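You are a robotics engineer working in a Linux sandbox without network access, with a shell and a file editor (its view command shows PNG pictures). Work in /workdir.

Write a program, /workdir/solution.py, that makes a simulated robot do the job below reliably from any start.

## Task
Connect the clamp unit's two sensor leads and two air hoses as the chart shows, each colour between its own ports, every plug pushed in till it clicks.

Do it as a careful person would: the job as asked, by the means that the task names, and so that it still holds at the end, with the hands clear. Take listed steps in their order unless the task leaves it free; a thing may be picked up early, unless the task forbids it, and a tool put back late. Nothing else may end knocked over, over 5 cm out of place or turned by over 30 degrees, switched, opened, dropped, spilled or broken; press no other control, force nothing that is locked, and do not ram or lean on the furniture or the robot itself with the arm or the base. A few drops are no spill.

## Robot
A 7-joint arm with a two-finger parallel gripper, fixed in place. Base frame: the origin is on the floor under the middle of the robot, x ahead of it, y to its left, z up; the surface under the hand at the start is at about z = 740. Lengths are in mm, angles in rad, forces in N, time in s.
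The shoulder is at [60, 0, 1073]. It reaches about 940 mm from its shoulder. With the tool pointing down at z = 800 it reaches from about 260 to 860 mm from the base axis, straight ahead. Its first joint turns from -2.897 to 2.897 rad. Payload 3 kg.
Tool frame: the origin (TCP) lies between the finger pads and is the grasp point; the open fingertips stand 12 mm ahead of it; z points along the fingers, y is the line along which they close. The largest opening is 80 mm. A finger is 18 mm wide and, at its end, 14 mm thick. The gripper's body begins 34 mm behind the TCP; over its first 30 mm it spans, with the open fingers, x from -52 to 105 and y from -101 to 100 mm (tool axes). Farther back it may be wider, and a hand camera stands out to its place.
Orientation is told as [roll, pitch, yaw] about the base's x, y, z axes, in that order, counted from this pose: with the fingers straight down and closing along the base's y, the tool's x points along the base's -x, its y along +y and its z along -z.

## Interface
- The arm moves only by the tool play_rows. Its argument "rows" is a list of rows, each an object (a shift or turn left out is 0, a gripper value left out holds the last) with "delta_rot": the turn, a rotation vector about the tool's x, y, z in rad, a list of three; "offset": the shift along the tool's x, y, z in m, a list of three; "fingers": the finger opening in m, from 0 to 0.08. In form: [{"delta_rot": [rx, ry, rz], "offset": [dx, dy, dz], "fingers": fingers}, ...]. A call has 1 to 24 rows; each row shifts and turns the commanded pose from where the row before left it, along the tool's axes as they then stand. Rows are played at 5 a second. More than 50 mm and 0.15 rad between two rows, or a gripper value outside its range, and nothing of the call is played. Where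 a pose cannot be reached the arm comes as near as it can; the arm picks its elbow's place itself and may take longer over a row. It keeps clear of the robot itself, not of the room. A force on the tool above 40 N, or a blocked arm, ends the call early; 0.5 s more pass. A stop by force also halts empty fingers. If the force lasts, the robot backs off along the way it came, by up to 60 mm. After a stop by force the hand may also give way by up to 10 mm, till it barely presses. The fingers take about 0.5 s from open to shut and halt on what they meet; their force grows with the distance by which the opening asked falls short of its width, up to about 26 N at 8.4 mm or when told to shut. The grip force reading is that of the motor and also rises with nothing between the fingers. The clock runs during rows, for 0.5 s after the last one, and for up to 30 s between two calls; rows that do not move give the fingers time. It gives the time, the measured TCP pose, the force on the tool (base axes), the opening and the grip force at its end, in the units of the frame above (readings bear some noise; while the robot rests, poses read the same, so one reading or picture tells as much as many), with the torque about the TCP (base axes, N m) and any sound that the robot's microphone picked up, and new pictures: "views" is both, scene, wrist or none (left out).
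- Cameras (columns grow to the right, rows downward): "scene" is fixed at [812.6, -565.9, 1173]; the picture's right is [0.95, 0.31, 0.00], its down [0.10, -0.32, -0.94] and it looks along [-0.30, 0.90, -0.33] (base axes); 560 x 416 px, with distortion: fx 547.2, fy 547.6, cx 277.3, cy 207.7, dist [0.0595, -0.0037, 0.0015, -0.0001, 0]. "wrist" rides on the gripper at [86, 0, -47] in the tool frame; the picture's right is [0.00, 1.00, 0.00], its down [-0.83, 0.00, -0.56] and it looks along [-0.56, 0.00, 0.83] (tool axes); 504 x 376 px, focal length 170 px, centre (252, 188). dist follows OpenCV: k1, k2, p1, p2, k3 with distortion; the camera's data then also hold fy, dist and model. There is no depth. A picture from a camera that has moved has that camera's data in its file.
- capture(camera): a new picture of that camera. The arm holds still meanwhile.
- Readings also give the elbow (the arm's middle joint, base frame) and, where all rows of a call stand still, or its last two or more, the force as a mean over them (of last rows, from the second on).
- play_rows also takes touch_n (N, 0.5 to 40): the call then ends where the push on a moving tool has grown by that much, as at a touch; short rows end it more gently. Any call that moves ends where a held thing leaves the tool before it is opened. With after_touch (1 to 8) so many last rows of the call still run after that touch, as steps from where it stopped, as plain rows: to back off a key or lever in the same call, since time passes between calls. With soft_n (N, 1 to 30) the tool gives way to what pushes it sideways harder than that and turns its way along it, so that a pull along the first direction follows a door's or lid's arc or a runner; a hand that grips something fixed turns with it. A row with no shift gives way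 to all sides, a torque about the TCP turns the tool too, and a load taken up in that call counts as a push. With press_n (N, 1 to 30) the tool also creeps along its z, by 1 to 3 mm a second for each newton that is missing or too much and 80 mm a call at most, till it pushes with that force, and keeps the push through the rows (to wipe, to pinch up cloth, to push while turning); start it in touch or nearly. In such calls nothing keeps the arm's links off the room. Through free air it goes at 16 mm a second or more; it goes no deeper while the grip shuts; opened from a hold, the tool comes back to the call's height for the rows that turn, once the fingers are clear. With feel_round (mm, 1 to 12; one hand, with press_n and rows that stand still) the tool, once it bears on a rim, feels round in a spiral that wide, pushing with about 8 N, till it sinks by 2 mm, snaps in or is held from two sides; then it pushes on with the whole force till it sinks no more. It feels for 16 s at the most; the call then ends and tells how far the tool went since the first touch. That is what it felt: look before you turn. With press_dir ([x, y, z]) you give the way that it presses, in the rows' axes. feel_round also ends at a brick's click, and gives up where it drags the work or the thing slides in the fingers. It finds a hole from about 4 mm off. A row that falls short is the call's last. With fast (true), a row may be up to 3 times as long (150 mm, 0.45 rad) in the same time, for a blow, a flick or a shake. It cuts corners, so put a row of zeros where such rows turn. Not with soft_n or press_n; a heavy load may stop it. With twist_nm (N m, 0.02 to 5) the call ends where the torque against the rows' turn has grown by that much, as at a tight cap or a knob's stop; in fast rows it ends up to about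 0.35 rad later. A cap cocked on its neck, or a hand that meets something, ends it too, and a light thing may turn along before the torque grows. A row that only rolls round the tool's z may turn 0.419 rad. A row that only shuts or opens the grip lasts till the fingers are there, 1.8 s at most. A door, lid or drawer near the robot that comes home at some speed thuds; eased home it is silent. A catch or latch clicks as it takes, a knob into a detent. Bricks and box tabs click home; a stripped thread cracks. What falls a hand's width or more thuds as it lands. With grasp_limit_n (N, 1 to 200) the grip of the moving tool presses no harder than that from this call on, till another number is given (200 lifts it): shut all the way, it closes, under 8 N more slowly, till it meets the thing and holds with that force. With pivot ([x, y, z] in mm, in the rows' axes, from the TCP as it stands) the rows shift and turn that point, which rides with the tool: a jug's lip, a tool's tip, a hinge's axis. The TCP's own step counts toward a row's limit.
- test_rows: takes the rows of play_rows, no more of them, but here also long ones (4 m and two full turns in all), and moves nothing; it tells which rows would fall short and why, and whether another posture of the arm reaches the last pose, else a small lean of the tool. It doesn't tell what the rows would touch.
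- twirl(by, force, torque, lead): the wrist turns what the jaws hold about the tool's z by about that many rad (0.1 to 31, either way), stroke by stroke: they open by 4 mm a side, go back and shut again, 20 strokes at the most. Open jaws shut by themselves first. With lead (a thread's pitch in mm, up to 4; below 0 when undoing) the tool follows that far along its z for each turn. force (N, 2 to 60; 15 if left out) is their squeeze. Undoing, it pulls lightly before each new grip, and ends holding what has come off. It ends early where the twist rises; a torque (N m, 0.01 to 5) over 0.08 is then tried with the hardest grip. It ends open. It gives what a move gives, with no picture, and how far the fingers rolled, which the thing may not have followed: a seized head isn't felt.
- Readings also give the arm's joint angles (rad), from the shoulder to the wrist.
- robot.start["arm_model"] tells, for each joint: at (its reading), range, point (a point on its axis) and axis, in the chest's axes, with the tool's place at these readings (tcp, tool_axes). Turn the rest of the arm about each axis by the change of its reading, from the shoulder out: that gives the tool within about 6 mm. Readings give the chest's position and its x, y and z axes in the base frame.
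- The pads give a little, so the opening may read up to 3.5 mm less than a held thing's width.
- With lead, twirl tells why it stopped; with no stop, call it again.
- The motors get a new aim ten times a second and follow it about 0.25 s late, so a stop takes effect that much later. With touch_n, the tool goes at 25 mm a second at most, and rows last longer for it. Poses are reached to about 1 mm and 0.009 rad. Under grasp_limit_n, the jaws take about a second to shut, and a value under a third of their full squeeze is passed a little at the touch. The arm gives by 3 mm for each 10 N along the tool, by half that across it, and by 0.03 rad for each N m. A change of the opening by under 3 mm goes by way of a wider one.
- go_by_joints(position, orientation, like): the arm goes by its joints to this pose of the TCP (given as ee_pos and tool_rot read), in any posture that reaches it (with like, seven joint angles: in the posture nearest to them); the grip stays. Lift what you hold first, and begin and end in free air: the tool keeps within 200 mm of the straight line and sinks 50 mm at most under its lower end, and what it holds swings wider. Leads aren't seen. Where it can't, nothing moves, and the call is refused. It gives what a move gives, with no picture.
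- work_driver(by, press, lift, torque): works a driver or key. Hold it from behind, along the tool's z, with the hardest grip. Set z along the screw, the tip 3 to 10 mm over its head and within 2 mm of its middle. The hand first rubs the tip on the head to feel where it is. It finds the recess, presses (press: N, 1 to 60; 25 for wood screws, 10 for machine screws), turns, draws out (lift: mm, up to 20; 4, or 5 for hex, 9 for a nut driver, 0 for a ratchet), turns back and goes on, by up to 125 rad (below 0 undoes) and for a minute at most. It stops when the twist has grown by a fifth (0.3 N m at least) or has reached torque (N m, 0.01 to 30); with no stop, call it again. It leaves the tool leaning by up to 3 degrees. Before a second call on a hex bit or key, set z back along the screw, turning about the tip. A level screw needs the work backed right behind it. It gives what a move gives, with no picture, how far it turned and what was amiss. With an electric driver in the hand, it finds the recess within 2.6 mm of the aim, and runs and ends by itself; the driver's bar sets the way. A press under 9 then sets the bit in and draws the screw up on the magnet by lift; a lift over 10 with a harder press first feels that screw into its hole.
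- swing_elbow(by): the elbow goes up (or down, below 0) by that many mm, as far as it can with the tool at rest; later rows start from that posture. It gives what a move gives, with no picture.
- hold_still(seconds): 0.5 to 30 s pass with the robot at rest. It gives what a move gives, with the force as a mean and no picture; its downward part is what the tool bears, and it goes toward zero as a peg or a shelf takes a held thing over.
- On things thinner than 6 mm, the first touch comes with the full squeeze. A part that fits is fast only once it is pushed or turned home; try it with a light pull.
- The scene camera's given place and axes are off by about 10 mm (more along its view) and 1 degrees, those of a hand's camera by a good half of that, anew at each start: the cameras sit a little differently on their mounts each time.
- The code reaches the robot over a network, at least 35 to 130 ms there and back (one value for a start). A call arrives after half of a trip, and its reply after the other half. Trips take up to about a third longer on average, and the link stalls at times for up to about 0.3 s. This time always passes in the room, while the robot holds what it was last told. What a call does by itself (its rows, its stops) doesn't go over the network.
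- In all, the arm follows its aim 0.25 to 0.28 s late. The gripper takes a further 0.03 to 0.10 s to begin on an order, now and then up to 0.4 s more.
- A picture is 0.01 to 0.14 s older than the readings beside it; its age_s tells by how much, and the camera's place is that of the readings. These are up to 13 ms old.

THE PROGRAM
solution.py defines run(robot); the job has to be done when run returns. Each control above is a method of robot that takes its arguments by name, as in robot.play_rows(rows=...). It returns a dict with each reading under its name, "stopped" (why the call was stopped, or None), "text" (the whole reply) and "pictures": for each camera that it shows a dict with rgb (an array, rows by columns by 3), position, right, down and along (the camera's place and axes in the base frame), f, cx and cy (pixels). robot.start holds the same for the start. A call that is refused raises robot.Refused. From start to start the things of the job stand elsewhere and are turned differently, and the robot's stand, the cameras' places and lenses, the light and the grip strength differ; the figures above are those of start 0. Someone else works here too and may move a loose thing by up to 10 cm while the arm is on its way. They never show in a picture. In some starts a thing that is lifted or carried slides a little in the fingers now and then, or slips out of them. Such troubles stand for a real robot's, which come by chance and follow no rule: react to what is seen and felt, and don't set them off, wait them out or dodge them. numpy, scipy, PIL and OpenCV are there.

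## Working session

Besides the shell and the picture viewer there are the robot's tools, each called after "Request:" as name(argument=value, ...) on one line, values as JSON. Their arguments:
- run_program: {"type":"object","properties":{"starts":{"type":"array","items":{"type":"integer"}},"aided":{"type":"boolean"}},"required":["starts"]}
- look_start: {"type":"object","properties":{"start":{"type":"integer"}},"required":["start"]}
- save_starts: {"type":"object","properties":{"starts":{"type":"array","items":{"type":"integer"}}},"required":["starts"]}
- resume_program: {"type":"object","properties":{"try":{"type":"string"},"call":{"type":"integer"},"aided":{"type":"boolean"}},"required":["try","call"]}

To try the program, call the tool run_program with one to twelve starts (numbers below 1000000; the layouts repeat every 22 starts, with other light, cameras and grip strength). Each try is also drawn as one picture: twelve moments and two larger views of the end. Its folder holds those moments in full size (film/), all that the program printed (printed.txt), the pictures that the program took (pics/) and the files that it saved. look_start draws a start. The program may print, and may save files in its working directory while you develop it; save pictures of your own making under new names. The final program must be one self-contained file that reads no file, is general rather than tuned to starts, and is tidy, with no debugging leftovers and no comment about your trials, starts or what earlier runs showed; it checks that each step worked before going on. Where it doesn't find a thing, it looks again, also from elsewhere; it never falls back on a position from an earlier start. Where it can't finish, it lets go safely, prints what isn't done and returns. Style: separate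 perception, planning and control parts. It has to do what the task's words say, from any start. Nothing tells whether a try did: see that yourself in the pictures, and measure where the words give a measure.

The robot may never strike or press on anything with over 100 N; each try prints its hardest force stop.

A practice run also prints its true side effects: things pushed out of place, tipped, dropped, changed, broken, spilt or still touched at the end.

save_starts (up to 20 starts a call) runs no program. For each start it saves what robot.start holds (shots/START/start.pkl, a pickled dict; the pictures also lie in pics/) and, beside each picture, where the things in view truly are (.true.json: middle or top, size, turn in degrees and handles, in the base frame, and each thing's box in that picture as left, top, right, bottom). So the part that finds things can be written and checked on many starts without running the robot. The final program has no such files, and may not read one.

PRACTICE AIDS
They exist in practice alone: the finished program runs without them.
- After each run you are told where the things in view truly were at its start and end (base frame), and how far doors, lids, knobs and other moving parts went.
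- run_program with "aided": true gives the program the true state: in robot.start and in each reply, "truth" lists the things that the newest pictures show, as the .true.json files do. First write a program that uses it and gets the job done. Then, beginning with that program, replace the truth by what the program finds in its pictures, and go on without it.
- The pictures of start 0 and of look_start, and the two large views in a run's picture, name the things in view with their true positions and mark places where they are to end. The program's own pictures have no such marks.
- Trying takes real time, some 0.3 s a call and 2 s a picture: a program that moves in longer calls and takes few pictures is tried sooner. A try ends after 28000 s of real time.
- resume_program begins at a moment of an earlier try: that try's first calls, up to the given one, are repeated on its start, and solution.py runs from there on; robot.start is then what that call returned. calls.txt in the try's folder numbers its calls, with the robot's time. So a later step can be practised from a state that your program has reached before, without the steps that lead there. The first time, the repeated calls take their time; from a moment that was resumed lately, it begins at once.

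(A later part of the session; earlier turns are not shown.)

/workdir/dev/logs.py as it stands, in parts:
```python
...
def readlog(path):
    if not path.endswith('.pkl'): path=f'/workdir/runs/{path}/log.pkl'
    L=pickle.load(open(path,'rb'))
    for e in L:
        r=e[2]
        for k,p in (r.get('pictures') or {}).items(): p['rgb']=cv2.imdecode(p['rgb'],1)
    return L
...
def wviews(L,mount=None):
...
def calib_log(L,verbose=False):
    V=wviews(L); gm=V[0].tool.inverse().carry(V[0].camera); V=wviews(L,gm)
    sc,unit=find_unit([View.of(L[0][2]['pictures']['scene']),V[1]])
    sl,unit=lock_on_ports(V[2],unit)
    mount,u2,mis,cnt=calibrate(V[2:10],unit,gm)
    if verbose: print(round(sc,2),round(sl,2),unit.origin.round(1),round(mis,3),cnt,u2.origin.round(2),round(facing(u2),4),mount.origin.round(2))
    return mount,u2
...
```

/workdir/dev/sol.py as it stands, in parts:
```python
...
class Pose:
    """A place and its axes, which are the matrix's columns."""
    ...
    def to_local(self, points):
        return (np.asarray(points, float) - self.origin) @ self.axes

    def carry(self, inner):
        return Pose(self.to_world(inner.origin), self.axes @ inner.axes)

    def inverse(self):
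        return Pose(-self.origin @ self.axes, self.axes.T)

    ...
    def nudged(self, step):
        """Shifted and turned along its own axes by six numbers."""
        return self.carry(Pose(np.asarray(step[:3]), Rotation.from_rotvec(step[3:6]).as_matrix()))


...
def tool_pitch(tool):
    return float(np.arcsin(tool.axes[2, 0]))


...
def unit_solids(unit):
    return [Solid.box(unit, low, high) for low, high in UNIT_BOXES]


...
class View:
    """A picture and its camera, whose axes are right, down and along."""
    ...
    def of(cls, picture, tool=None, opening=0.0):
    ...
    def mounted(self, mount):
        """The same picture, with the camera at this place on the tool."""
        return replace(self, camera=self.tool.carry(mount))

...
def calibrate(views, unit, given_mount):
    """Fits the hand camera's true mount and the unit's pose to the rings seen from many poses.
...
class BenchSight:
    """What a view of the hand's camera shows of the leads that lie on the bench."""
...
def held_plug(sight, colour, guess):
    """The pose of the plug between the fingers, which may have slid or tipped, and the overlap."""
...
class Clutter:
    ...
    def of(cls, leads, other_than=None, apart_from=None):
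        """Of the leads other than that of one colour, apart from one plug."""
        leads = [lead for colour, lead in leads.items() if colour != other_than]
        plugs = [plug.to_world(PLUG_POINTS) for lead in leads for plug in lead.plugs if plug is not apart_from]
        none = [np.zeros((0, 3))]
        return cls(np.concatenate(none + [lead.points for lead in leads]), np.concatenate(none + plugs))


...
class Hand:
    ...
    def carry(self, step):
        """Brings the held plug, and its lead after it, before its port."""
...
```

View /workdir/v/a.png

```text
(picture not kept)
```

```bash
cd /workdir && cat src/50_leads.py | sed -n 1,330p
```

```text
# ------------------------------------------------------------------------- leads and plugs

def prism(start, end, section, end_section=None):
    end_section = section if end_section is None else end_section
    return np.r_[np.c_[np.full(len(section), start), section], np.c_[np.full(len(end_section), end), end_section]]


CIRCLE = np.array([[np.cos(a), np.sin(a)] for a in np.linspace(0, 2 * np.pi, 10, endpoint=False)])
SLEEVE = prism(SLEEVE_END, NUT_START, PLUG_SECTION)
NUT = prism(NUT_START, NUT_FRONT, PLUG_SECTION)
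BOOT = prism(BOOT_END, SLEEVE_END, 3.0 * CIRCLE, 4.2 * CIRCLE)
TAIL = prism(BOOT_END - 14, BOOT_END, CABLE_RADIUS * CIRCLE)
WHOLE_PLUG = np.r_[SLEEVE, NUT, BOOT]


def depth_inside(view, corners, pixels):
    """How many pixels inside the outline of a convex body each pixel lies."""
    flat = view.project(corners)
    hull = flat[cv2.convexHull(flat.astype(np.float32), returnPoints=False)[:, 0]]
    sides = np.roll(hull, -1, 0) - hull
    inward = sides[:, ::-1] * [-1, 1] / np.maximum(np.linalg.norm(sides, axis=1, keepdims=True), 1e-9)
    return (pixels @ inward.T - (inward * hull).sum(1)).min(1)


def coloured_share(view, plug, pixels):
    """How much of each pixel a plug at this pose would fill with its colour."""
    def cover(part):
        return ramp(depth_inside(view, plug.to_world(part), pixels), -0.9, 0.9)

    share = np.maximum(np.maximum(cover(SLEEVE), cover(BOOT)), cover(TAIL))
    if plug.to_local(view.camera.origin)[0] > NUT_START:
        share = share * (1 - cover(NUT))
    return share


def pixels_around(view, corners, margin):
    """The pixels within so many mm of a convex body's outline."""
    margin = 1 + margin * view.focal[0] / max(view.camera.to_local(corners.mean(0))[2], 20.0)
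    flat = view.project(corners)
    size = np.array(view.rgb.shape[1::-1])
    low, high = np.clip([flat.min(0) - margin, flat.max(0) + margin + 1], 0, size).astype(int)
    pixels = lattice(np.arange(low[0], high[0]), np.arange(low[1], high[1]))
    return pixels[depth_inside(view, corners, pixels) > -margin]


def values_at(image, pixels):
    return image[pixels[:, 1].astype(int), pixels[:, 0].astype(int)]


def overlap(seen, model):
    return float(np.minimum(seen, model).sum() / max(np.maximum(seen, model).sum(), 1.0))


def solve(misfits, start):
    """The least cost of the misfits near a start, and the numbers, of the order of 1, that give it."""
    def shifted(x):
        return misfits(start + x)

    def slopes(x):
        here = shifted(x)
        return np.stack([(shifted(x + 0.01 * step) - here) / 0.01 for step in np.eye(len(x))], axis=1)

    fit = least_squares(shifted, np.zeros(len(start)), slopes, loss="soft_l1", max_nfev=25, ftol=1e-4)
    return fit.cost, start + fit.x


def fit_outline(view, pixels, seen, guess):
    """Shifts and turns a lying plug so that its outline fits the seen colour; also gives the overlap."""
    def pose(x):
        return guess.nudged([5 * x[0], 5 * x[1], 0, 0, 0, 0.4 * x[2]])

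    def misfits(x):
        return np.r_[2 * (coloured_share(view, pose(x), pixels) - seen), x]

    plug = pose(solve(misfits, np.zeros(3))[1])
    return plug, overlap(seen, coloured_share(view, plug, pixels))


@dataclass
class Lead:
    """A lead as it lies: its loose plugs, the cable behind each, and points all over its cable."""
    plugs: list
    cables: list
    covered: int                        # how much of it lies under other leads
    points: np.ndarray
    distance: float                     # of its farthest plug from the camera

    @property
    def merit(self):
        """How well the lead was seen."""
        traced = sum(min(len(cable), 30) for cable in self.cables)
        return 1000 * len(self.plugs) + 3 * traced - self.distance + 0.1 * len(self.points)


def thinned(points, spacing):
    return points[np.unique(np.round(points[:, :2] / spacing), axis=0, return_index=True)[1]]


def merged(sightings):
    """One lead from several sightings: the plugs of the best, and the cable of all."""
    points = thinned(np.concatenate([lead.points for lead in sightings]), 2.5)
    return replace(max(sightings, key=lambda lead: lead.merit), points=points)


class BenchSight:
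    """What a view of the hand's camera shows of the leads that lie on the bench."""

    def __init__(self, view, unit, obstacles):
        self.view, self.unit = view, unit
        self.bench = unit.origin[2] - PORT_HEIGHT
        self.obstacles = obstacles
        self.hand = [Solid.box(view.tool, *box) for box in hand_boxes(view.opening)[:5]]
        height, width = view.rgb.shape[:2]
        probes = lattice(np.arange(4, width, 8), np.arange(4, height, 8))
        front = self.open_bench(probes) & (np.abs(unit.to_local(self.on_bench(probes))[:, 1] + 90) < 120)
        white = np.median(values_at(view.rgb, probes[front] if front.sum() > 30 else probes), axis=0)
        self.strength = colour_maps(view.rgb, np.maximum(white, 1.0))
        self.maps, self.faint_maps = {}, {}
        for colour, image in self.strength.items():
            rows, columns = np.nonzero(image > 0.25)
            masked = np.zeros_like(image)
            masked[rows, columns] = image[rows, columns] * self.open_bench(np.c_[columns, rows])
            self.maps[colour], self.faint_maps[colour] = ramp(masked, 0.5, 1.5), ramp(masked, 0.25, 1.25)

    def on_bench(self, pixels, height=0.0):
        return self.view.on_plane(pixels, UP * (self.bench + height))

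    def open_bench(self, pixels):
        """Which pixels show the bench round the unit, with nothing in the way."""
        rays = self.view.rays(pixels)
        x, y, _ = self.unit.to_local(self.on_bench(pixels)).T
        clear = (rays[:, 2] < -0.1) & (np.abs(x - UNIT_MIDDLE) < 750) & (y > -480) & (y < 230)
        for solid in self.obstacles + self.hand:
            clear &= ~solid.blocks(self.view.camera.origin, rays, 1.5)
        return clear

    def patch(self, colour, corners, margin):
        pixels = pixels_around(self.view, corners, margin)
        pixels = pixels[self.open_bench(pixels)]
        return self.view, pixels, values_at(self.maps[colour], pixels)

    def share(self, colour, points):
        shares = self.view.sample(self.faint_maps[colour], np.reshape(points, (1, -1, 3)))
        return shares.reshape(np.shape(points)[:-1])

    def plugs(self, colour):
        """The loose plugs of a colour, the surest first."""
        solid = cv2.resize(self.maps[colour], None, fx=2, fy=2) > 0.5
        radius = cv2.distanceTransform(solid.astype(np.uint8), cv2.DIST_L2, 5) / 2
        rows, columns = np.nonzero((radius > 1.4) & (radius >= cv2.dilate(radius, np.ones((5, 5)))))
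        seeds = self.on_bench(np.c_[columns, rows] / 2 - 0.25, PLUG_RADIUS)
        sizes = radius[rows, columns] * self.view.camera.to_local(seeds)[:, 2] / self.view.focal[0]
        tried, found = [], []
        for i in np.argsort(-sizes):
            if sizes[i] < 4.3 or len(tried) >= 8:
                break
            if all(np.linalg.norm(seeds[i] - other) > 13 for other in tried):
                tried.append(seeds[i])
                quality, plug = self.plug_at(colour, seeds[i])
                if quality > 0.52:
                    found.append((quality, plug))
        plugs = []
        for _, plug in sorted(found, key=lambda item: -item[0]):
            if all(np.linalg.norm(plug.origin - other.origin) > 13 for other in plugs):
                plugs.append(plug)
        return plugs[:2]

    def plug_at(self, colour, seed):
        """How well the best plug with its sleeve at the seed and a cable behind it fits, and that plug."""
        view, pixels, seen = self.patch(colour, seed + 26 * np.c_[CIRCLE, np.zeros(len(CIRCLE))], 2)
        if len(pixels) < 30:
            return 0.0, None
        middle = (SLEEVE_END + NUT_START) / 2
        guesses = [lying(seed - middle * heading(yaw), yaw) for yaw in np.linspace(0, 2 * np.pi, 24, endpoint=False)]
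        guesses.sort(key=lambda guess: -overlap(seen, coloured_share(view, guess, pixels)))
        distinct = []
        for guess in guesses:
            if all(guess.axes[:, 0] @ other.axes[:, 0] < 0.6 for other in distinct):
                distinct.append(guess)
        best = (0.0, None)
        for guess in distinct[:3]:
            patch = self.patch(colour, guess.to_world(np.r_[WHOLE_PLUG, TAIL * [0.8, 1, 1]]), 4)
            if len(patch[1]) > 20:
                plug, quality = fit_outline(*patch, guess)
                quality += 0.02 * (len(self.cable(colour, plug, 40)[0]) - 8)
                if quality > best[0]:
                    best = (quality, plug)
        return best

    def cable(self, colour, plug, length=CABLE_LENGTH):
        """Follows a cable from its plug down to the bench: points 5 mm apart, and how many others cover."""
        step, turns = 5.0, np.linspace(-0.5, 0.5, 15)
        sag = max(0.6, (plug.origin[2] - self.bench - CABLE_RADIUS) * step / SAG_LENGTH)
        point = plug.to_world([BOOT_END, 0, 0])
        yaw = yaw_of(-plug.axes[:, 0])
        points, covered, lost = [], 0, 0
        while len(points) * step < length and lost < 5:
            point[2] = max(self.bench + CABLE_RADIUS, plug.origin[2] - sag * len(points))
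            bends = yaw + turns[:, None] * [1.0, 1.4, 1.7]
            arcs = point + step * np.cumsum(np.stack([np.cos(bends), np.sin(bends), 0 * bends], -1), axis=1)
            best = np.argmax(self.share(colour, arcs) @ [0.45, 0.35, 0.2] - 0.25 * np.abs(turns))
            offsets = np.arange(-3.0, 3.1, 0.5)
            across = arcs[best, 0] + offsets[:, None] * heading(bends[best, 0] + np.pi / 2)
            shares = self.share(colour, across)
            if shares.max() > 0.15:
                ahead, lost = shares @ across / shares.sum(), 0
            else:
                ahead, lost = arcs[best, 0], lost + 1
            mine = self.share(colour, ahead[None])[0]
            covered += any(self.share(other, ahead[None])[0] > max(mine, 0.3) for other in LEAD_COLOURS)
            yaw = yaw_of(ahead - point)
            point = ahead
            points.append(point.copy())
        return np.array(points[:len(points) - lost]).reshape(-1, 3), covered

    def cable_points(self, colour, plugs=(), seats=()):
        """Points of a colour's cable, apart from its loose plugs. It sags from the plugs that are seated."""
        pixels = np.argwhere(self.faint_maps[colour] > 0.4)[:, ::-1].astype(float)
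        for plug in plugs:
            pixels = pixels[depth_inside(self.view, plug.to_world(WHOLE_PLUG), pixels) < -2.0]
        heights = np.full(len(pixels), CABLE_RADIUS + 0.5)
        if len(seats) == 2:
            for _ in range(3):
                y = self.unit.to_local(self.on_bench(pixels, heights[:, None]))[:, 1]
                heights = CABLE_RADIUS + (PORT_HEIGHT - CABLE_RADIUS) * ramp(y, -185, -45)
        elif seats:
            leg = np.r_[[seats[0].to_world([BOOT_END, 0, 0])], self.cable(colour, seats[0], SAG_LENGTH)[0]]
            gaps = np.linalg.norm(pixels[:, None] - self.view.project(leg), axis=2)
            heights = np.where(gaps.min(1) < 6, leg[gaps.argmin(1), 2] - self.bench, heights)
        return thinned(self.not_behind_unit(self.on_bench(pixels, heights[:, None])), 2.5)

    def not_behind_unit(self, points):
        """The points that can't be the unit's own feeds."""
        x, y, _ = self.unit.to_local(points).T
        return points[(y < 0) | (np.abs(x - UNIT_MIDDLE) > 200)]

    def leads(self, seated):
        """What lies of each lead, given the poses of its plugs that are in ports."""
        leads = {}
        for colour, seats in seated.items():
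            plugs = self.plugs(colour)[:2 - len(seats)] if len(seats) < 2 else []
            traces = [self.cable(colour, plug, CABLE_LENGTH - SAG_LENGTH * len(seats)) for plug in plugs]
            distance = max([np.linalg.norm(plug.origin - self.view.camera.origin) for plug in plugs], default=0)
            leads[colour] = Lead(plugs, [cable for cable, _ in traces], sum(covered for _, covered in traces),
                                 self.cable_points(colour, plugs, seats), distance)
        return leads

    def cable_under(self, colour, tool):
        """The tool's pose, shifted and turned so that the cable under it runs between its fingers."""
        points = self.cable_points(colour)
        along, across, _ = at_height(tool_pose(tool.origin, tool_yaw(tool)), self.bench).to_local(points).T
        lines = lattice(np.arange(-12, 12.1, 0.5), np.arange(-0.8, 0.81, 0.04))
        near = np.abs(along) < 14
        gaps = np.abs(across[near] - lines[:, :1] - along[near] * np.tan(lines[:, 1:])) * np.cos(lines[:, 1:])
        votes = ramp(gaps, 4.5, 0.0).sum(1)
        offset, slant = lines[np.argmax(votes - 0.1 * np.abs(lines[:, 0]))]
        if votes.max() < 7:
            return None
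        return tool_pose(tool.origin + offset * tool.axes[:, 1], tool_yaw(tool) - slant, tool_pitch(tool))

    def seat_fit(self, colour, seat):
        """How far out of its port the plug of a colour shows, and the overlap there."""
        pixels = pixels_around(self.view, seat.to_world(WHOLE_PLUG), 2)
        seen = ramp(values_at(self.strength[colour], pixels), 0.5, 1.5)
        fits = [(overlap(seen, coloured_share(self.view, seat.nudged([-out, 0, 0, 0, 0, 0]), pixels)), out)
                for out in np.arange(-3, 14, 0.5)]
        return max(fits)[::-1]


def cable_in_space(sights, colour):
    """Points of a cable at their true heights: those at which at least three views show it."""
    heights, found = np.arange(CABLE_RADIUS, 130, 1.5), [np.zeros((0, 3))]
    maps = [cv2.GaussianBlur(ramp(sight.strength[colour], 0.25, 1.25), (0, 0), 0.8) for sight in sights]
    for sight in sights:
        pixels = np.argwhere(sight.faint_maps[colour] > 0.6)[:20000, ::-1]
        if len(pixels) and len(sights) > 2:
            points = np.stack([sight.on_bench(pixels, height) for height in heights], axis=1)
            shares = np.sort([other.view.sample(image, points) for other, image in zip(sights, maps)], axis=0)
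            rows, best = np.arange(len(pixels)), np.argmax(shares.sum(0) - 0.003 * heights, axis=1)
            found.append(sight.not_behind_unit(points[rows, best][shares[-3, rows, best] > 0.45]))
    return thinned(np.concatenate(found), 2.5)


# The faces of a held plug that the hand's camera sees, from far to near: nut, sleeve, bevel, end, boot.
PLUG_FACES = ([prism(start, end, PLUG_SECTION[k:k + 2])
               for start, end in ((NUT_START - 0.8, NUT_FRONT - 0.7), (SLEEVE_END + 1, NUT_START - 0.8))
               for k in range(3)]
              + [prism(SLEEVE_END + 1, SLEEVE_END + 1, PLUG_SECTION),
                 prism(SLEEVE_END, SLEEVE_END, PLUG_SECTION * 6 / 7), BOOT])


def fit_shading(view, guess, tips):
    """Moves a plug so that each of its faces, and each sector round it, is evenly shaded.

    The fit starts from each of the given tips in turn.
    """
    def pose(x):
        return guess.nudged([3 * x[0], 0.5 * x[1], 2 * x[2], 0, 0.15 * x[3], 0])

    def misfits(x):
        layers, plug = sectors, pose(x)
        for face in PLUG_FACES:
            cover = ramp(depth_inside(view, plug.to_world(face), pixels), -1, 1)[:, None]
            layers = np.c_[layers * (1 - cover), cover]
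        layers = np.c_[layers, layers[:, -6:-3] * down[:, None] / 15]     # the fingers shade the sleeve
        shades = np.linalg.solve(layers.T @ layers + 0.01 * np.eye(layers.shape[1]), layers.T @ seen)
        return np.r_[8 * (layers @ shades - seen).ravel(), x]

    pixels = pixels_around(view, guess.to_world(np.r_[SLEEVE, NUT]), 1.5)
    pixels = pixels[depth_inside(view, guess.to_world(TAIL * [1, 1.6, 1.6]), pixels) < 0]
    seen = values_at(view.rgb, pixels)
    seen = seen / max(np.percentile(seen.max(1), 80), 1.0)
    across, down = (pixels - view.project(guess.to_world([-5, 0, 0]))).T
    sectors = np.eye(10)[np.round(np.arctan2(across, down) * 10 / (2 * np.pi)).astype(int) % 10]
    fits = [solve(misfits, np.array([0, 0, 0, tip / 0.15])) for tip in tips]
    return pose(min(fits, key=lambda fit: fit[0])[1])


def held_plug(sight, colour, guess):
    """The pose of the plug between the fingers, which may have slid or tipped, and the overlap."""
    def overlap_round(plug, margin):
        pixels = pixels_around(sight.view, plug.to_world(WHOLE_PLUG), margin)
        seen = ramp(values_at(sight.strength[colour], pixels), 0.5, 1.5)
        return lambda pose: overlap(seen, coloured_share(sight.view, pose, pixels))

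    match = overlap_round(guess, 8)
    slides = lattice(np.arange(-9, 13, 1.5), [0], (-6, -3, 0, 3), [0], np.linspace(-0.42, 0.42, 5), [0])
    merits = [match(guess.nudged(slide)) for slide in slides] - np.abs(slides) @ [0.002, 0, 0.006, 0, 0.05, 0]
    plug = guess.nudged(slides[np.argmax(merits)])
    for tips in ((-0.14, 0, 0.14), (0,)):
```

```bash
cd /workdir && sed -n 330,350p src/50_leads.py; cat dev/logs.py dev/logwrap.py; ls dev; ls runs/029_start99; ls runs/028_start99/pics | grep png | tr '\n' ' '
```

```text
    for tips in ((-0.14, 0, 0.14), (0,)):
        plug = fit_shading(sight.view, plug, tips)
    return plug, overlap_round(plug, 1)(plug)

import sys,os,glob,pickle,cv2,numpy as np
sys.path.insert(0,'/workdir/dev')
import sol
from sol import *
from tools import save,up,grid,label
def readlog(path):
    if not path.endswith('.pkl'): path=f'/workdir/runs/{path}/log.pkl'
    L=pickle.load(open(path,'rb'))
    for e in L:
        r=e[2]
        for k,p in (r.get('pictures') or {}).items(): p['rgb']=cv2.imdecode(p['rgb'],1)
    return L
def pose_of(r):
    roll,pitch,yaw=r['tool_rot']; return tool_pose(r['ee_pos'],yaw,pitch,roll)
def wviews(L,mount=None):
    out=[]
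    for i,e in enumerate(L):
        r=e[2]
        if 'wrist' in (r.get('pictures') or {}) and 'ee_pos' in r:
            v=View.of(r['pictures']['wrist'],pose_of(r),r['grip_width'])
            if mount is not None: v=v.mounted(mount)
            v.__dict__['call']=i; v.__dict__['truth']=r.get('truth'); v.__dict__['stack']=e[3]
            out.append(v)
    return out
def u8(im): return np.clip(im,0,255).astype(np.uint8)
def calib_log(L,verbose=False):
    V=wviews(L); gm=V[0].tool.inverse().carry(V[0].camera); V=wviews(L,gm)
    sc,unit=find_unit([View.of(L[0][2]['pictures']['scene']),V[1]])
    sl,unit=lock_on_ports(V[2],unit)
    mount,u2,mis,cnt=calibrate(V[2:10],unit,gm)
    if verbose: print(round(sc,2),round(sl,2),unit.origin.round(1),round(mis,3),cnt,u2.origin.round(2),round(facing(u2),4),mount.origin.round(2))
    return mount,u2
def place_of(site, pose):
    x, y, z = site.unit.to_local(pose.origin)
    sign = -1 if pose.axes[2, 2] < -0.5 else 1
    return "(%.0f,%.0f,%.0fd)" % (x, y, np.degrees(wrap(yaw_of(sign * pose.axes[:, 0]) - facing(site.unit))))
sol.note=lambda *a,**k:None
sol.keep=lambda *a,**k:None


LOG, NOTES, KEPT = [], [], []
def _short(v):
    if isinstance(v, (float, np.floating)): return "%.2f" % v
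    if isinstance(v, np.ndarray): return str(np.round(v, 1).tolist()).replace(" ", "")
    return str(v)
def note(what, **kw):
    NOTES.append("%d %s %s" % (len(LOG) - 1, what, " ".join("%s=%s" % (k, _short(v)) for k, v in kw.items())))
def _plain(v):
    if isinstance(v, Pose): return ("pose", v.origin, v.axes)
    if isinstance(v, (tuple, list)): return [_plain(x) for x in v]
    return v
def keep(what, v):
    KEPT.append((len(LOG) - 1, what, _plain(v)))
def place_of(site, pose):
    x, y, z = site.unit.to_local(pose.origin)
    sign = -1 if pose.axes[2, 2] < -0.5 else 1
    return "(%.0f,%.0f,%.0fd)" % (x, y, np.degrees(wrap(yaw_of(sign * pose.axes[:, 0]) - facing(site.unit))))
_run = run
def run(robot):
    import pickle, traceback, sys, time
    log = LOG
    del LOG[:], NOTES[:], KEPT[:]
    def pack(r):
        r = dict(r)
        if r.get("pictures"):
            r["pictures"] = {k: dict(p, rgb=cv2.imencode(".png", np.asarray(p["rgb"]))[1]) for k, p in r["pictures"].items()}
        return r
    class Proxy:
        start = robot.start
        Refused = robot.Refused
        def __getattr__(self, name):
            def call(**kw):
                f = sys._getframe(1); stack = []
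                while f is not None and len(stack) < 7:
                    stack.append(f.f_code.co_name); f = f.f_back
                try:
                    r = getattr(robot, name)(**kw)
                except robot.Refused as e:
                    log.append((name, kw, {"refused": str(e)}, stack)); raise
                log.append((name, kw, pack(r), stack))
                return r
            return call
    log.append(("start", {}, pack(robot.start), []))
    t0 = time.time()
    try:
        _run(Proxy())
    finally:
        note("end", real=time.time() - t0, cpu=time.process_time(), sim=log[-1][2].get("time"))
        pickle.dump(log, open("log.pkl", "wb"))
        pickle.dump(KEPT, open("kept.pkl", "wb"))
        open("notes.txt", "w").write("\n".join(NOTES) + "\n")
ba0.py
bunch.py
cache_006_start0.pkl
cache_006_start16.pkl
cache_006_start3.pkl
cache_006_start9.pkl
cast.py
castall.py
chartall.py
chartfree.py
chartview.py
coarse.py
dbg.py
ed.py
exp.py
geo.py
geo2.py
layouts.py
logs.py
logwrap.py
motion.py
moved.py
partpics.py
pinchstat.py
plans.py
resume_hook.py
sheet.py
show.py
slips.py
sol.py
stress.py
sum.py
t1.py
t10.py
t11.py
t12.py
t13.py
t14.py
t15.py
t2.py
t3.py
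t4.py
t5.py
t6.py
t7.py
t8.py
t9.py
t_cache.py
t_dims.py
t_hold.py
t_hold2.py
t_hold3.py
t_hold4.py
t_hold5.py
t_hold6.py
t_leads.py
tools.py
tri.py
v
calls.txt
film
film.png
kept.pkl
log.pkl
notes.txt
pics
printed.txt
solution.py
000_scene.png 000_wrist.png 001_wrist.png 003_wrist.png 005_wrist.png 006_wrist.png 008_wrist.png 009_wrist.png 010_wrist.png 012_wrist.png 013_wrist.png 014_wrist.png 017_wrist.png 021_wrist.png 031_wrist.png 040_wrist.png 043_wrist.png 054_wrist.png 061_wrist.png 070_wrist.png 072_wrist.png 082_wrist.png 089_wrist.png 095_wrist.png 101_wrist.png 113_wrist.png 114_wrist.png 116_wrist.png 124_wrist.png 130_wrist.png 136_wrist.png 145_wrist.png 148_wrist.png 155_wrist.png 164_wrist.png 165_wrist.png 168_wrist.png 180_wrist.png 181_wrist.png 183_wrist.png 191_wrist.png 199_wrist.png 201_wrist.png 209_wrist.png 216_wrist.png 218_wrist.png 220_wrist.png 228_wrist.png 235_wrist.png 236_wrist.png 238_wrist.png 246_wrist.png 253_wrist.png 255_wrist.png 
```

```bash
cd /workdir/dev && cat t_hold6.py | head -60; cat > t_99.py <<'E'
from logs import *
import json
from PIL import Image
L=readlog('029_start99'); V=wviews(L); gm=V[0].tool.inverse().carry(V[0].camera)
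m29,u29=calib_log(L,True)
def load(run,i,gm):
    p=json.load(open(f'/workdir/runs/{run}/pics/{i:03d}_wrist.json')); p['rgb']=np.asarray(Image.open(f'/workdir/runs/{run}/pics/{i:03d}_wrist.png').convert('RGB'))
    v=View.of(p); v.tool=v.camera.carry(gm.inverse()); v.opening=13.4; return v
W=[load('028_start99',i,gm) for i in (3,5,6,8,9,10,12,13)]
m28,u28,mis,cnt=calibrate(W,u29,gm); print(m28.origin.round(2),u28.origin.round(2),mis,cnt)
held=Pose(np.array([-4,0,7.0]),np.diag([-1.,1,-1]))
for i,c in ((31,'green'),(54,'green'),(61,'green'),(82,'yellow'),(89,'yellow'),(95,'yellow'),(101,'yellow'),(124,'yellow'),(130,'yellow'),(136,'yellow'),(155,'yellow'),(168,'blue')):
  for m,u in ((m28,u28),(m29,u29)):
    v=load('028_start99',i,gm).mounted(m); s=BenchSight(v,u,unit_solids(u))
    plug,q=held_plug(s,c,v.tool.carry(held)); h=v.tool.inverse().carry(plug)
    print(i,c,'q %.2f'%q,h.origin.round(1),'tip in hand %.1f'%np.degrees(np.arcsin(-h.axes[2,0])),'pitch %.1f'%np.degrees(tool_pitch(v.tool)))
E
python3 t_99.py
```

```text
from t_hold4 import *
def make_faces(air,bevel=1.3,nose=True,split=True,join=3.2,front=14.3):
    F=[]
    if nose: F.append(prism(NUT_FRONT,NUT_FRONT+NOSE_LENGTH[air]-1,CIRCLE*(3.5 if air else 2.5)))
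    r=SLEEVE_END+bevel
    F+=[prism(a,b,PLUG_SECTION[k:k+2]) for a,b in ((join,front),(r,join)) for k in range(3)]
    if bevel:
        F.append(prism(r,r,PLUG_SECTION))
        F.append(prism(SLEEVE_END,SLEEVE_END,PLUG_SECTION*(1-bevel/7)))
    else: F.append(prism(SLEEVE_END+1,SLEEVE_END+1,PLUG_SECTION))
    F.append(BOOT)
    return F
def fit2(view,guess,starts,faces,spread,margin=2.0,grad=True):
    def pose(x): return guess.nudged([*x[:3]*spread[:3],0,x[3]*spread[3],0])
    def misfits(x):
        layers=sectors
        for face in faces:
            cover=ramp(depth_inside(view,pose(x).to_world(face),pixels),-1,1)[:,None]
            layers=np.c_[layers*(1-cover),cover]
        if grad: layers=np.c_[layers,layers[:,-6:-3]*down[:,None]/15]
        shades=np.linalg.solve(layers.T@layers+0.01*np.eye(layers.shape[1]),layers.T@seen)
        return np.r_[8*(layers@shades-seen).ravel(),x]
    pixels=pixels_around(view,guess.to_world(np.r_[SLEEVE,NUT]),margin)
    pixels=pixels[depth_inside(view,guess.to_world(TAIL*[1,1.6,1.6]),pixels)<0]
    seen=values_at(view.rgb,pixels); seen=seen/max(np.percentile(seen.max(1),80),1.0)
    across,down=(pixels-view.project(guess.to_world([-5,0,0]))).T
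    sectors=np.eye(10)[np.round(np.arctan2(across,down)*10/(2*np.pi)).astype(int)%10]
    res=[]
    for st in starts:
        x0=np.array([0,0,0,st/spread[3]]); x=x0+solve(lambda x:misfits(x+x0),4)
        res.append((np.sqrt(1+misfits(x)**2).sum(),tuple(x)))
    return pose(np.array(min(res)[1]))
def v2(sight,colour,guess,starts=(0,),second=(0,),sp=(3,.5,2,.15),margin=1.5,grad=False,**fk):
    view=sight.view
    pixels=pixels_around(view,guess.to_world(WHOLE_PLUG),8)
    seen=ramp(values_at(sight.strength[colour],pixels),0.5,1.5)
    def score(st):
        return overlap(seen,coloured_share(view,guess.nudged([st[0],0,st[1],0,st[2],0]),pixels))-0.006*abs(st[1])-0.002*abs(st[0])-0.05*abs(st[2])
    st=max(lattice(np.arange(-9,13,1.5),(-6,-3,0,3),np.arange(-.42,.43,.21)),key=score)
    plug=guess.nudged([st[0],0,st[1],0,st[2],0])
    F=make_faces(colour in('red','blue'),**fk)
    for s in (starts,second): plug=fit2(view,plug,s,F,np.array(sp),margin,grad)
    pixels=pixels_around(view,plug.to_world(WHOLE_PLUG),1)
    seen=ramp(values_at(sight.strength[colour],pixels),0.5,1.5)
    return plug,overlap(seen,coloured_share(view,plug,pixels))
if __name__=='__main__':
  import warnings; warnings.simplefilter('ignore')
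  pass
  for kw in eval(sys.argv[1]):
    E=evaluate(partial(v2,**kw),S,False); print('   ^',kw,'worst nose',np.sort(abs(E[:,6]))[-4:].round(1),'worst x',np.sort(abs(E[:,0]))[-3:].round(1))
0.72 0.75 [394.2 426.2 801. ] 0.113 8 [393.42 433.74 791.86] 0.785 [ 84.4    5.18 -35.67]
[ 85.07   4.81 -35.78] [392.94 433.79 792.28] 0.12507583129315736 8
31 green q 0.91 [-2.4  0.3  5.6] tip in hand 1.2 pitch -0.3
31 green q 0.91 [-3.2  0.7  5.6] tip in hand 2.0 pitch -0.3
54 green q 0.78 [-8.4  0.1  5.6] tip in hand 9.4 pitch -0.1
54 green q 0.78 [-9.1  0.5  5.7] tip in hand 9.4 pitch -0.1
61 green q 0.87 [-9.4  0.2  7.4] tip in hand 2.5 pitch 9.4
61 green q 0.87 [-10.    0.6   7.5] tip in hand 2.5 pitch 9.4
82 yellow q 0.93 [-7.1  0.2  7. ] tip in hand 0.6 pitch 0.1
82 yellow q 0.93 [-7.5  0.6  7. ] tip in hand 0.5 pitch 0.1
89 yellow q 0.92 [-7.8  0.1  6.9] tip in hand 3.2 pitch 10.7
89 yellow q 0.92 [-7.   0.6  6.6] tip in hand 2.4 pitch 10.7
95 yellow q 0.92 [-5.9  0.2  6.3] tip in hand 3.0 pitch 12.8
95 yellow q 0.93 [-7.2  0.6  6.7] tip in hand 2.8 pitch 12.8
101 yellow q 0.92 [-5.6  0.2  6. ] tip in hand 4.4 pitch 14.3
101 yellow q 0.92 [-6.4  0.6  6.1] tip in hand 4.5 pitch 14.3
124 yellow q 0.93 [-5.8  0.2  6.7] tip in hand 2.1 pitch -0.3
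124 yellow q 0.93 [-6.2  0.6  6.7] tip in hand 2.0 pitch -0.3
130 yellow q 0.92 [-5.4  0.2  6.3] tip in hand 4.2 pitch 12.2
130 yellow q 0.92 [-5.9  0.6  6.4] tip in hand 4.0 pitch 12.2
136 yellow q 0.93 [-5.   0.3  6.3] tip in hand 4.8 pitch 16.2
136 yellow q 0.93 [-5.7  0.7  6.5] tip in hand 4.8 pitch 16.2
155 yellow q 0.92 [-4.1  0.3  6.1] tip in hand 1.3 pitch -0.0
155 yellow q 0.92 [-4.8  0.7  6.2] tip in hand 1.5 pitch -0.0
168 blue q 0.90 [-66.4  -0.9  33.7] tip in hand -0.2 pitch 0.2
168 blue q 0.79 [-73.9  -0.9  38.7] tip in hand 12.7 pitch 0.2
```

```bash
cd /workdir/dev && cat > t_99b.py <<'E'
from logs import *
import json
from PIL import Image
L=readlog('029_start99'); V=wviews(L); gm=V[0].tool.inverse().carry(V[0].camera)
m29,u29=calib_log(L)
def load(run,i,gm):
    p=json.load(open(f'/workdir/runs/{run}/pics/{i:03d}_wrist.json')); p['rgb']=np.asarray(Image.open(f'/workdir/runs/{run}/pics/{i:03d}_wrist.png').convert('RGB'))
    v=View.of(p); v.tool=v.camera.carry(gm.inverse()); v.opening=13.4; return v
W=[load('028_start99',i,gm) for i in (3,5,6,8,9,10,12,13)]
m28,u28,mis,cnt=calibrate(W,u29,gm)
if __name__=='__main__':
  for i,c in ((54,'green'),(82,'yellow'),(124,'yellow')):
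    v=load('028_start99',i,gm).mounted(m28); s=BenchSight(v,u28,unit_solids(u28))
    for x in (-6,-5,-4,-3,-2):
      row=[]
      for z in (6,7,7.5,8,9):
        held=Pose(np.array([x,0,z],float),np.diag([-1.,1,-1]))
        plug,q=held_plug(s,c,v.tool.carry(held)); h=v.tool.inverse().carry(plug)
        row.append('%5.1f %4.1f %5.1f q%.2f'%(h.origin[0],h.origin[2],np.degrees(np.arcsin(-h.axes[2,0])),q))
      print(i,x,' | '.join(row))
E
python3 t_99b.py; cat t_hold4.py; python3 - <<'E'
import json
for i in (3,5,6,8,9,10,12,13):
    a=json.load(open(f'/workdir/runs/028_start99/pics/{i:03d}_wrist.json')); print(i,a['position'],a['age_s'])
E
```

```text
54 -6  -9.2  7.6   1.1 q0.87 |  -9.1  7.5   1.1 q0.87 |  -8.0  5.2   9.9 q0.77 |  -9.1  7.5   1.2 q0.87 |  -9.2  7.6   1.1 q0.87
54 -5  -9.2  7.6   1.1 q0.87 |  -9.1  7.5   1.1 q0.87 |  -9.2  7.6   1.1 q0.87 |  -9.1  7.5   1.2 q0.87 |  -8.3  5.6   9.4 q0.78
54 -4  -9.2  7.5   1.2 q0.87 |  -8.4  5.6   9.4 q0.78 |  -9.0  7.5   1.1 q0.87 |  -8.5  5.9   8.6 q0.79 |  -8.3  5.6   9.4 q0.78
54 -3  -9.2  7.6   1.1 q0.87 |  -8.3  5.6   9.4 q0.78 |  -8.6  5.9   8.6 q0.79 |  -8.6  5.9   8.6 q0.79 |  -8.3  5.6   9.4 q0.78
54 -2  -8.3  5.6   9.4 q0.78 |  -8.3  5.6   9.4 q0.78 |  -8.4  5.6   9.4 q0.78 |  -8.3  5.6   9.4 q0.78 |  -8.3  5.6   9.4 q0.78
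82 -6  -6.1  6.6   0.3 q0.93 |  -6.5  6.7   0.4 q0.93 |  -6.7  6.8   0.5 q0.93 |  -7.2  7.0   0.7 q0.93 |  -6.9  6.9   0.5 q0.93
82 -5  -6.0  6.6   0.2 q0.93 |  -6.8  6.9   0.5 q0.93 |  -7.1  7.0   0.6 q0.93 |  -6.0  6.6   0.2 q0.93 |  -6.0  6.6   0.2 q0.93
82 -4  -7.0  7.0   0.6 q0.93 |  -7.1  7.0   0.6 q0.93 |  -6.3  6.7   0.3 q0.93 |  -6.9  6.9   0.5 q0.93 |  -7.0  7.0   0.5 q0.93
82 -3  -6.1  6.6   0.2 q0.93 |  -6.5  6.7   0.4 q0.93 |  -6.7  6.8   0.5 q0.93 |  -7.2  7.0   0.7 q0.93 |  -6.2  6.7   0.2 q0.93
82 -2  -6.0  6.6   0.2 q0.93 |  -6.8  6.9   0.5 q0.93 |  -7.1  7.0   0.6 q0.93 |  -6.0  6.6   0.2 q0.93 |  -6.1  6.6   0.2 q0.93
124 -6  -6.2  6.9   2.2 q0.93 |  -6.2  6.9   2.3 q0.93 |  -6.5  7.0   2.2 q0.93 |  -5.7  6.7   2.2 q0.93 |  -5.8  6.7   2.1 q0.93
124 -5  -5.9  6.8   2.1 q0.93 |  -6.4  7.0   2.2 q0.93 |  -5.9  6.8   2.2 q0.93 |  -6.3  6.9   2.2 q0.93 |  -6.0  6.8   2.2 q0.93
124 -4  -5.9  6.8   2.2 q0.93 |  -5.8  6.7   2.1 q0.93 |  -6.5  7.0   2.2 q0.93 |  -5.8  6.7   2.1 q0.93 |  -5.9  6.8   2.2 q0.93
124 -3  -6.2  6.9   2.2 q0.93 |  -6.2  6.9   2.3 q0.93 |  -6.1  6.8   2.2 q0.93 |  -5.7  6.7   2.2 q0.93 |  -5.9  6.8   2.1 q0.93
124 -2  -6.0  6.8   2.2 q0.93 |  -5.7  6.7   2.1 q0.93 |  -5.9  6.8   2.2 q0.93 |  -6.3  6.9   2.2 q0.93 |  -6.0  6.8   2.2 q0.93
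from t_hold3 import *
S=[s for s in pickle.load(open('/tmp/holds.pkl','rb')) if s[-1]]
def nominal(s):
    # guess without the bench correction
    name,i,v,c,held,tr,t,site,ins=s
    return s
def outline3(view,pixels,seen,guess,sp):
    def pose(x): return guess.nudged([sp[0]*x[0],0.5*x[3],sp[1]*x[1],0,sp[2]*x[2],0])
    def mis(x): return np.r_[2*(coloured_share(view,pose(x),pixels)-seen),x]
    return pose(solve(mis,4))
def v1(sight,colour,guess,pen=0.05,iters=2,sp=(2,0.5,1.5,0.05),outline=None):
    view=sight.view
    pixels=pixels_around(view,guess.to_world(WHOLE_PLUG),8)
    seen=ramp(values_at(sight.strength[colour],pixels),0.5,1.5)
    def score(st):
        return overlap(seen,coloured_share(view,guess.nudged([st[0],0,st[1],0,st[2],0]),pixels))-0.006*abs(st[1])-0.002*abs(st[0])-pen*abs(st[2])
    st=max(lattice(np.arange(-9,13,1.5),(-6,-3,0,3),np.arange(-.42,.43,.14)),key=score)
    plug=guess.nudged([st[0],0,st[1],0,st[2],0])
    if outline: plug=outline3(view,pixels,seen,plug,outline)
    for _ in range(iters): plug=fit_shading(view,plug,np.array(sp))
    pixels=pixels_around(view,plug.to_world(WHOLE_PLUG),1)
    seen=ramp(values_at(sight.strength[colour],pixels),0.5,1.5)
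    return plug,overlap(seen,coloured_share(view,plug,pixels))
from functools import partial
if __name__=='__main__':
  import warnings; warnings.simplefilter('ignore')
  for kw in eval(sys.argv[1]):
    print(kw); evaluate(partial(v1,**kw),S)
3 [393.5, 176.6, 917.2] 0.026
5 [294.4, 318.3, 877.6] 0.016
6 [365.6, 228.2, 897.4] 0.036
8 [351.1, 231.0, 863.8] 0.035
9 [444.2, 236.0, 964.2] 0.033
10 [444.8, 139.6, 863.9] 0.032
12 [439.2, 152.0, 899.7] 0.021
13 [526.0, 88.6, 878.0] 0.018
```

```bash
cd /workdir/dev && cat > t_99c.py <<'E'
from t_99b import *
import glob
ps=sorted(glob.glob('/workdir/runs/029_start99/pics/*_wrist.png'))
print(len(ps),len(V),[float(np.abs(np.asarray(Image.open(p).convert('RGB'),float)-v.rgb).max()) for p,v in list(zip(ps,V))[10:16]])
K=pickle.load(open('/workdir/runs/029_start99/kept.pkl','rb'))
for call,what,val in K:
    if what=='site': print('site',[ (x[1].round(2)) for x in val])
    if what=='hold': print(call,val[0],val[1][1].round(1),val[1][2].round(2).tolist())
# where was the tool at each hold picture, in the unit's axes
for i in (31,54,61,82,89,95,101,124,130,136,155,180,199,216,235,246):
    v=load('028_start99',i,gm); print(i,u29.to_local(v.tool.origin).round(1),'pitch %.1f'%np.degrees(tool_pitch(v.tool)))
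for v in V:
    if 'check_hold' in v.stack: print('029',v.call,u29.to_local(v.tool.origin).round(1),'pitch %.1f'%np.degrees(tool_pitch(v.tool)))
rng=np.random.default_rng(0)
for i,c in ((82,'yellow'),(124,'yellow')):
    v=load('028_start99',i,gm).mounted(m28); s=BenchSight(v,u28,unit_solids(u28)); out=[]
    for k in range(40):
        held=Pose(np.array([rng.uniform(-8,0),0,rng.uniform(5,10)]),np.diag([-1.,1,-1])).nudged([0,0,0,0,rng.normal()*0.03,0])
        plug,q=held_plug(s,c,v.tool.carry(held)); h=v.tool.inverse().carry(plug)
        out.append(round(float(np.degrees(np.arcsin(-h.axes[2,0]))),1))
    print(i,sorted(out))
E
python3 t_99c.py
```

```text
43 43 [0.0, 0.0, 0.0, 0.0, 0.0, 0.0]
site [array([ 84.4 ,   5.18, -35.67]), array([393.42, 433.74, 791.86]), array([694.79, 399.14, 739.86])]
22 green [-3.6  0.   7.4] [[-1.0, 0.0, -0.0], [-0.0, 1.0, 0.0], [0.0, 0.0, -1.0]]
38 green [-5.7  0.   7.8] [[-1.0, 0.0, -0.0], [-0.0, 1.0, 0.0], [0.0, 0.0, -1.0]]
54 yellow [-4.3  0.   6.8] [[-1.0, 0.0, 0.0], [0.0, 1.0, 0.0], [-0.0, 0.0, -1.0]]
70 yellow [-3.8  0.   5.7] [[-1.0, 0.0, -0.0], [-0.0, 1.0, 0.0], [0.0, 0.0, -1.0]]
102 blue [-4.6  0.   6.8] [[-1.0, 0.0, 0.0], [0.0, 1.0, 0.0], [-0.0, 0.0, -1.0]]
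118 blue [-4.4  0.   7.4] [[-1.0, 0.0, -0.0], [-0.0, 1.0, 0.0], [0.0, 0.0, -1.0]]
135 red [-4.1  0.   8. ] [[-1.0, -0.0, 0.0], [-0.0, 1.0, 0.0], [0.0, 0.0, -1.0]]
153 red [-3.8  0.   7.4] [[-1.0, 0.0, -0.01], [-0.0, 1.0, 0.0], [0.01, 0.0, -1.0]]
31 [ 76.1 -47.7   8.1] pitch -0.3
54 [ 31.6 -47.9   8.4] pitch -0.1
61 [ 33.7 -51.2   7.2] pitch 9.4
82 [137.2 -47.2   7.6] pitch 0.1
89 [136.4 -52.2   9.5] pitch 10.7
95 [135.6 -50.4  10.2] pitch 12.8
101 [136.8 -49.7   9.3] pitch 14.3
124 [136.8 -47.1   7.9] pitch -0.3
130 [136.8 -50.8   9.8] pitch 12.2
136 [136.4 -49.5   9.1] pitch 16.2
155 [ -0.8 -47.3   8. ] pitch -0.0
180 [477.7 -91.9 170.7] pitch 0.1
199 [474.7 -91.  172.3] pitch -0.0
216 [ 169.7 -109.2  172. ] pitch 0.1
235 [ 170.7 -111.   169.5] pitch -0.3
246 [285.6 -50.5   8.9] pitch -0.0
029 22 [ 76.3 -46.8   7.7] pitch -0.5
029 38 [ 33.3 -49.7   8.3] pitch -0.2
029 54 [137.8 -46.2   7.2] pitch 0.0
029 70 [ -0.3 -46.3   5. ] pitch 0.0
029 102 [209.5 -49.7   7.9] pitch 0.2
029 118 [343.7 -50.4   6.9] pitch 0.0
029 135 [244.4 -50.    9. ] pitch -0.3
029 153 [286.1 -49.6   7.8] pitch -0.5
82 [0.0, 0.1, 0.2, 0.2, 0.2, 0.2, 0.2, 0.2, 0.3, 0.3, 0.3, 0.3, 0.3, 0.3, 0.4, 0.4, 0.4, 0.4, 0.5, 0.5, 0.5, 0.5, 0.5, 0.5, 0.5, 0.5, 0.5, 0.5, 0.5, 0.5, 0.5, 0.5, 0.6, 0.6, 0.6, 10.6, 10.6, 10.6, 10.6, 11.6]
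124 [2.0, 2.0, 2.0, 2.1, 2.1, 2.1, 2.1, 2.1, 2.1, 2.1, 2.1, 2.1, 2.1, 2.1, 2.1, 2.1, 2.1, 2.1, 2.1, 2.1, 2.2, 2.2, 2.2, 2.2, 2.2, 2.2, 2.2, 2.2, 2.2, 2.2, 2.2, 2.2, 2.3, 2.3, 2.3, 8.4, 8.7, 10.0, 12.2, 12.4]
```

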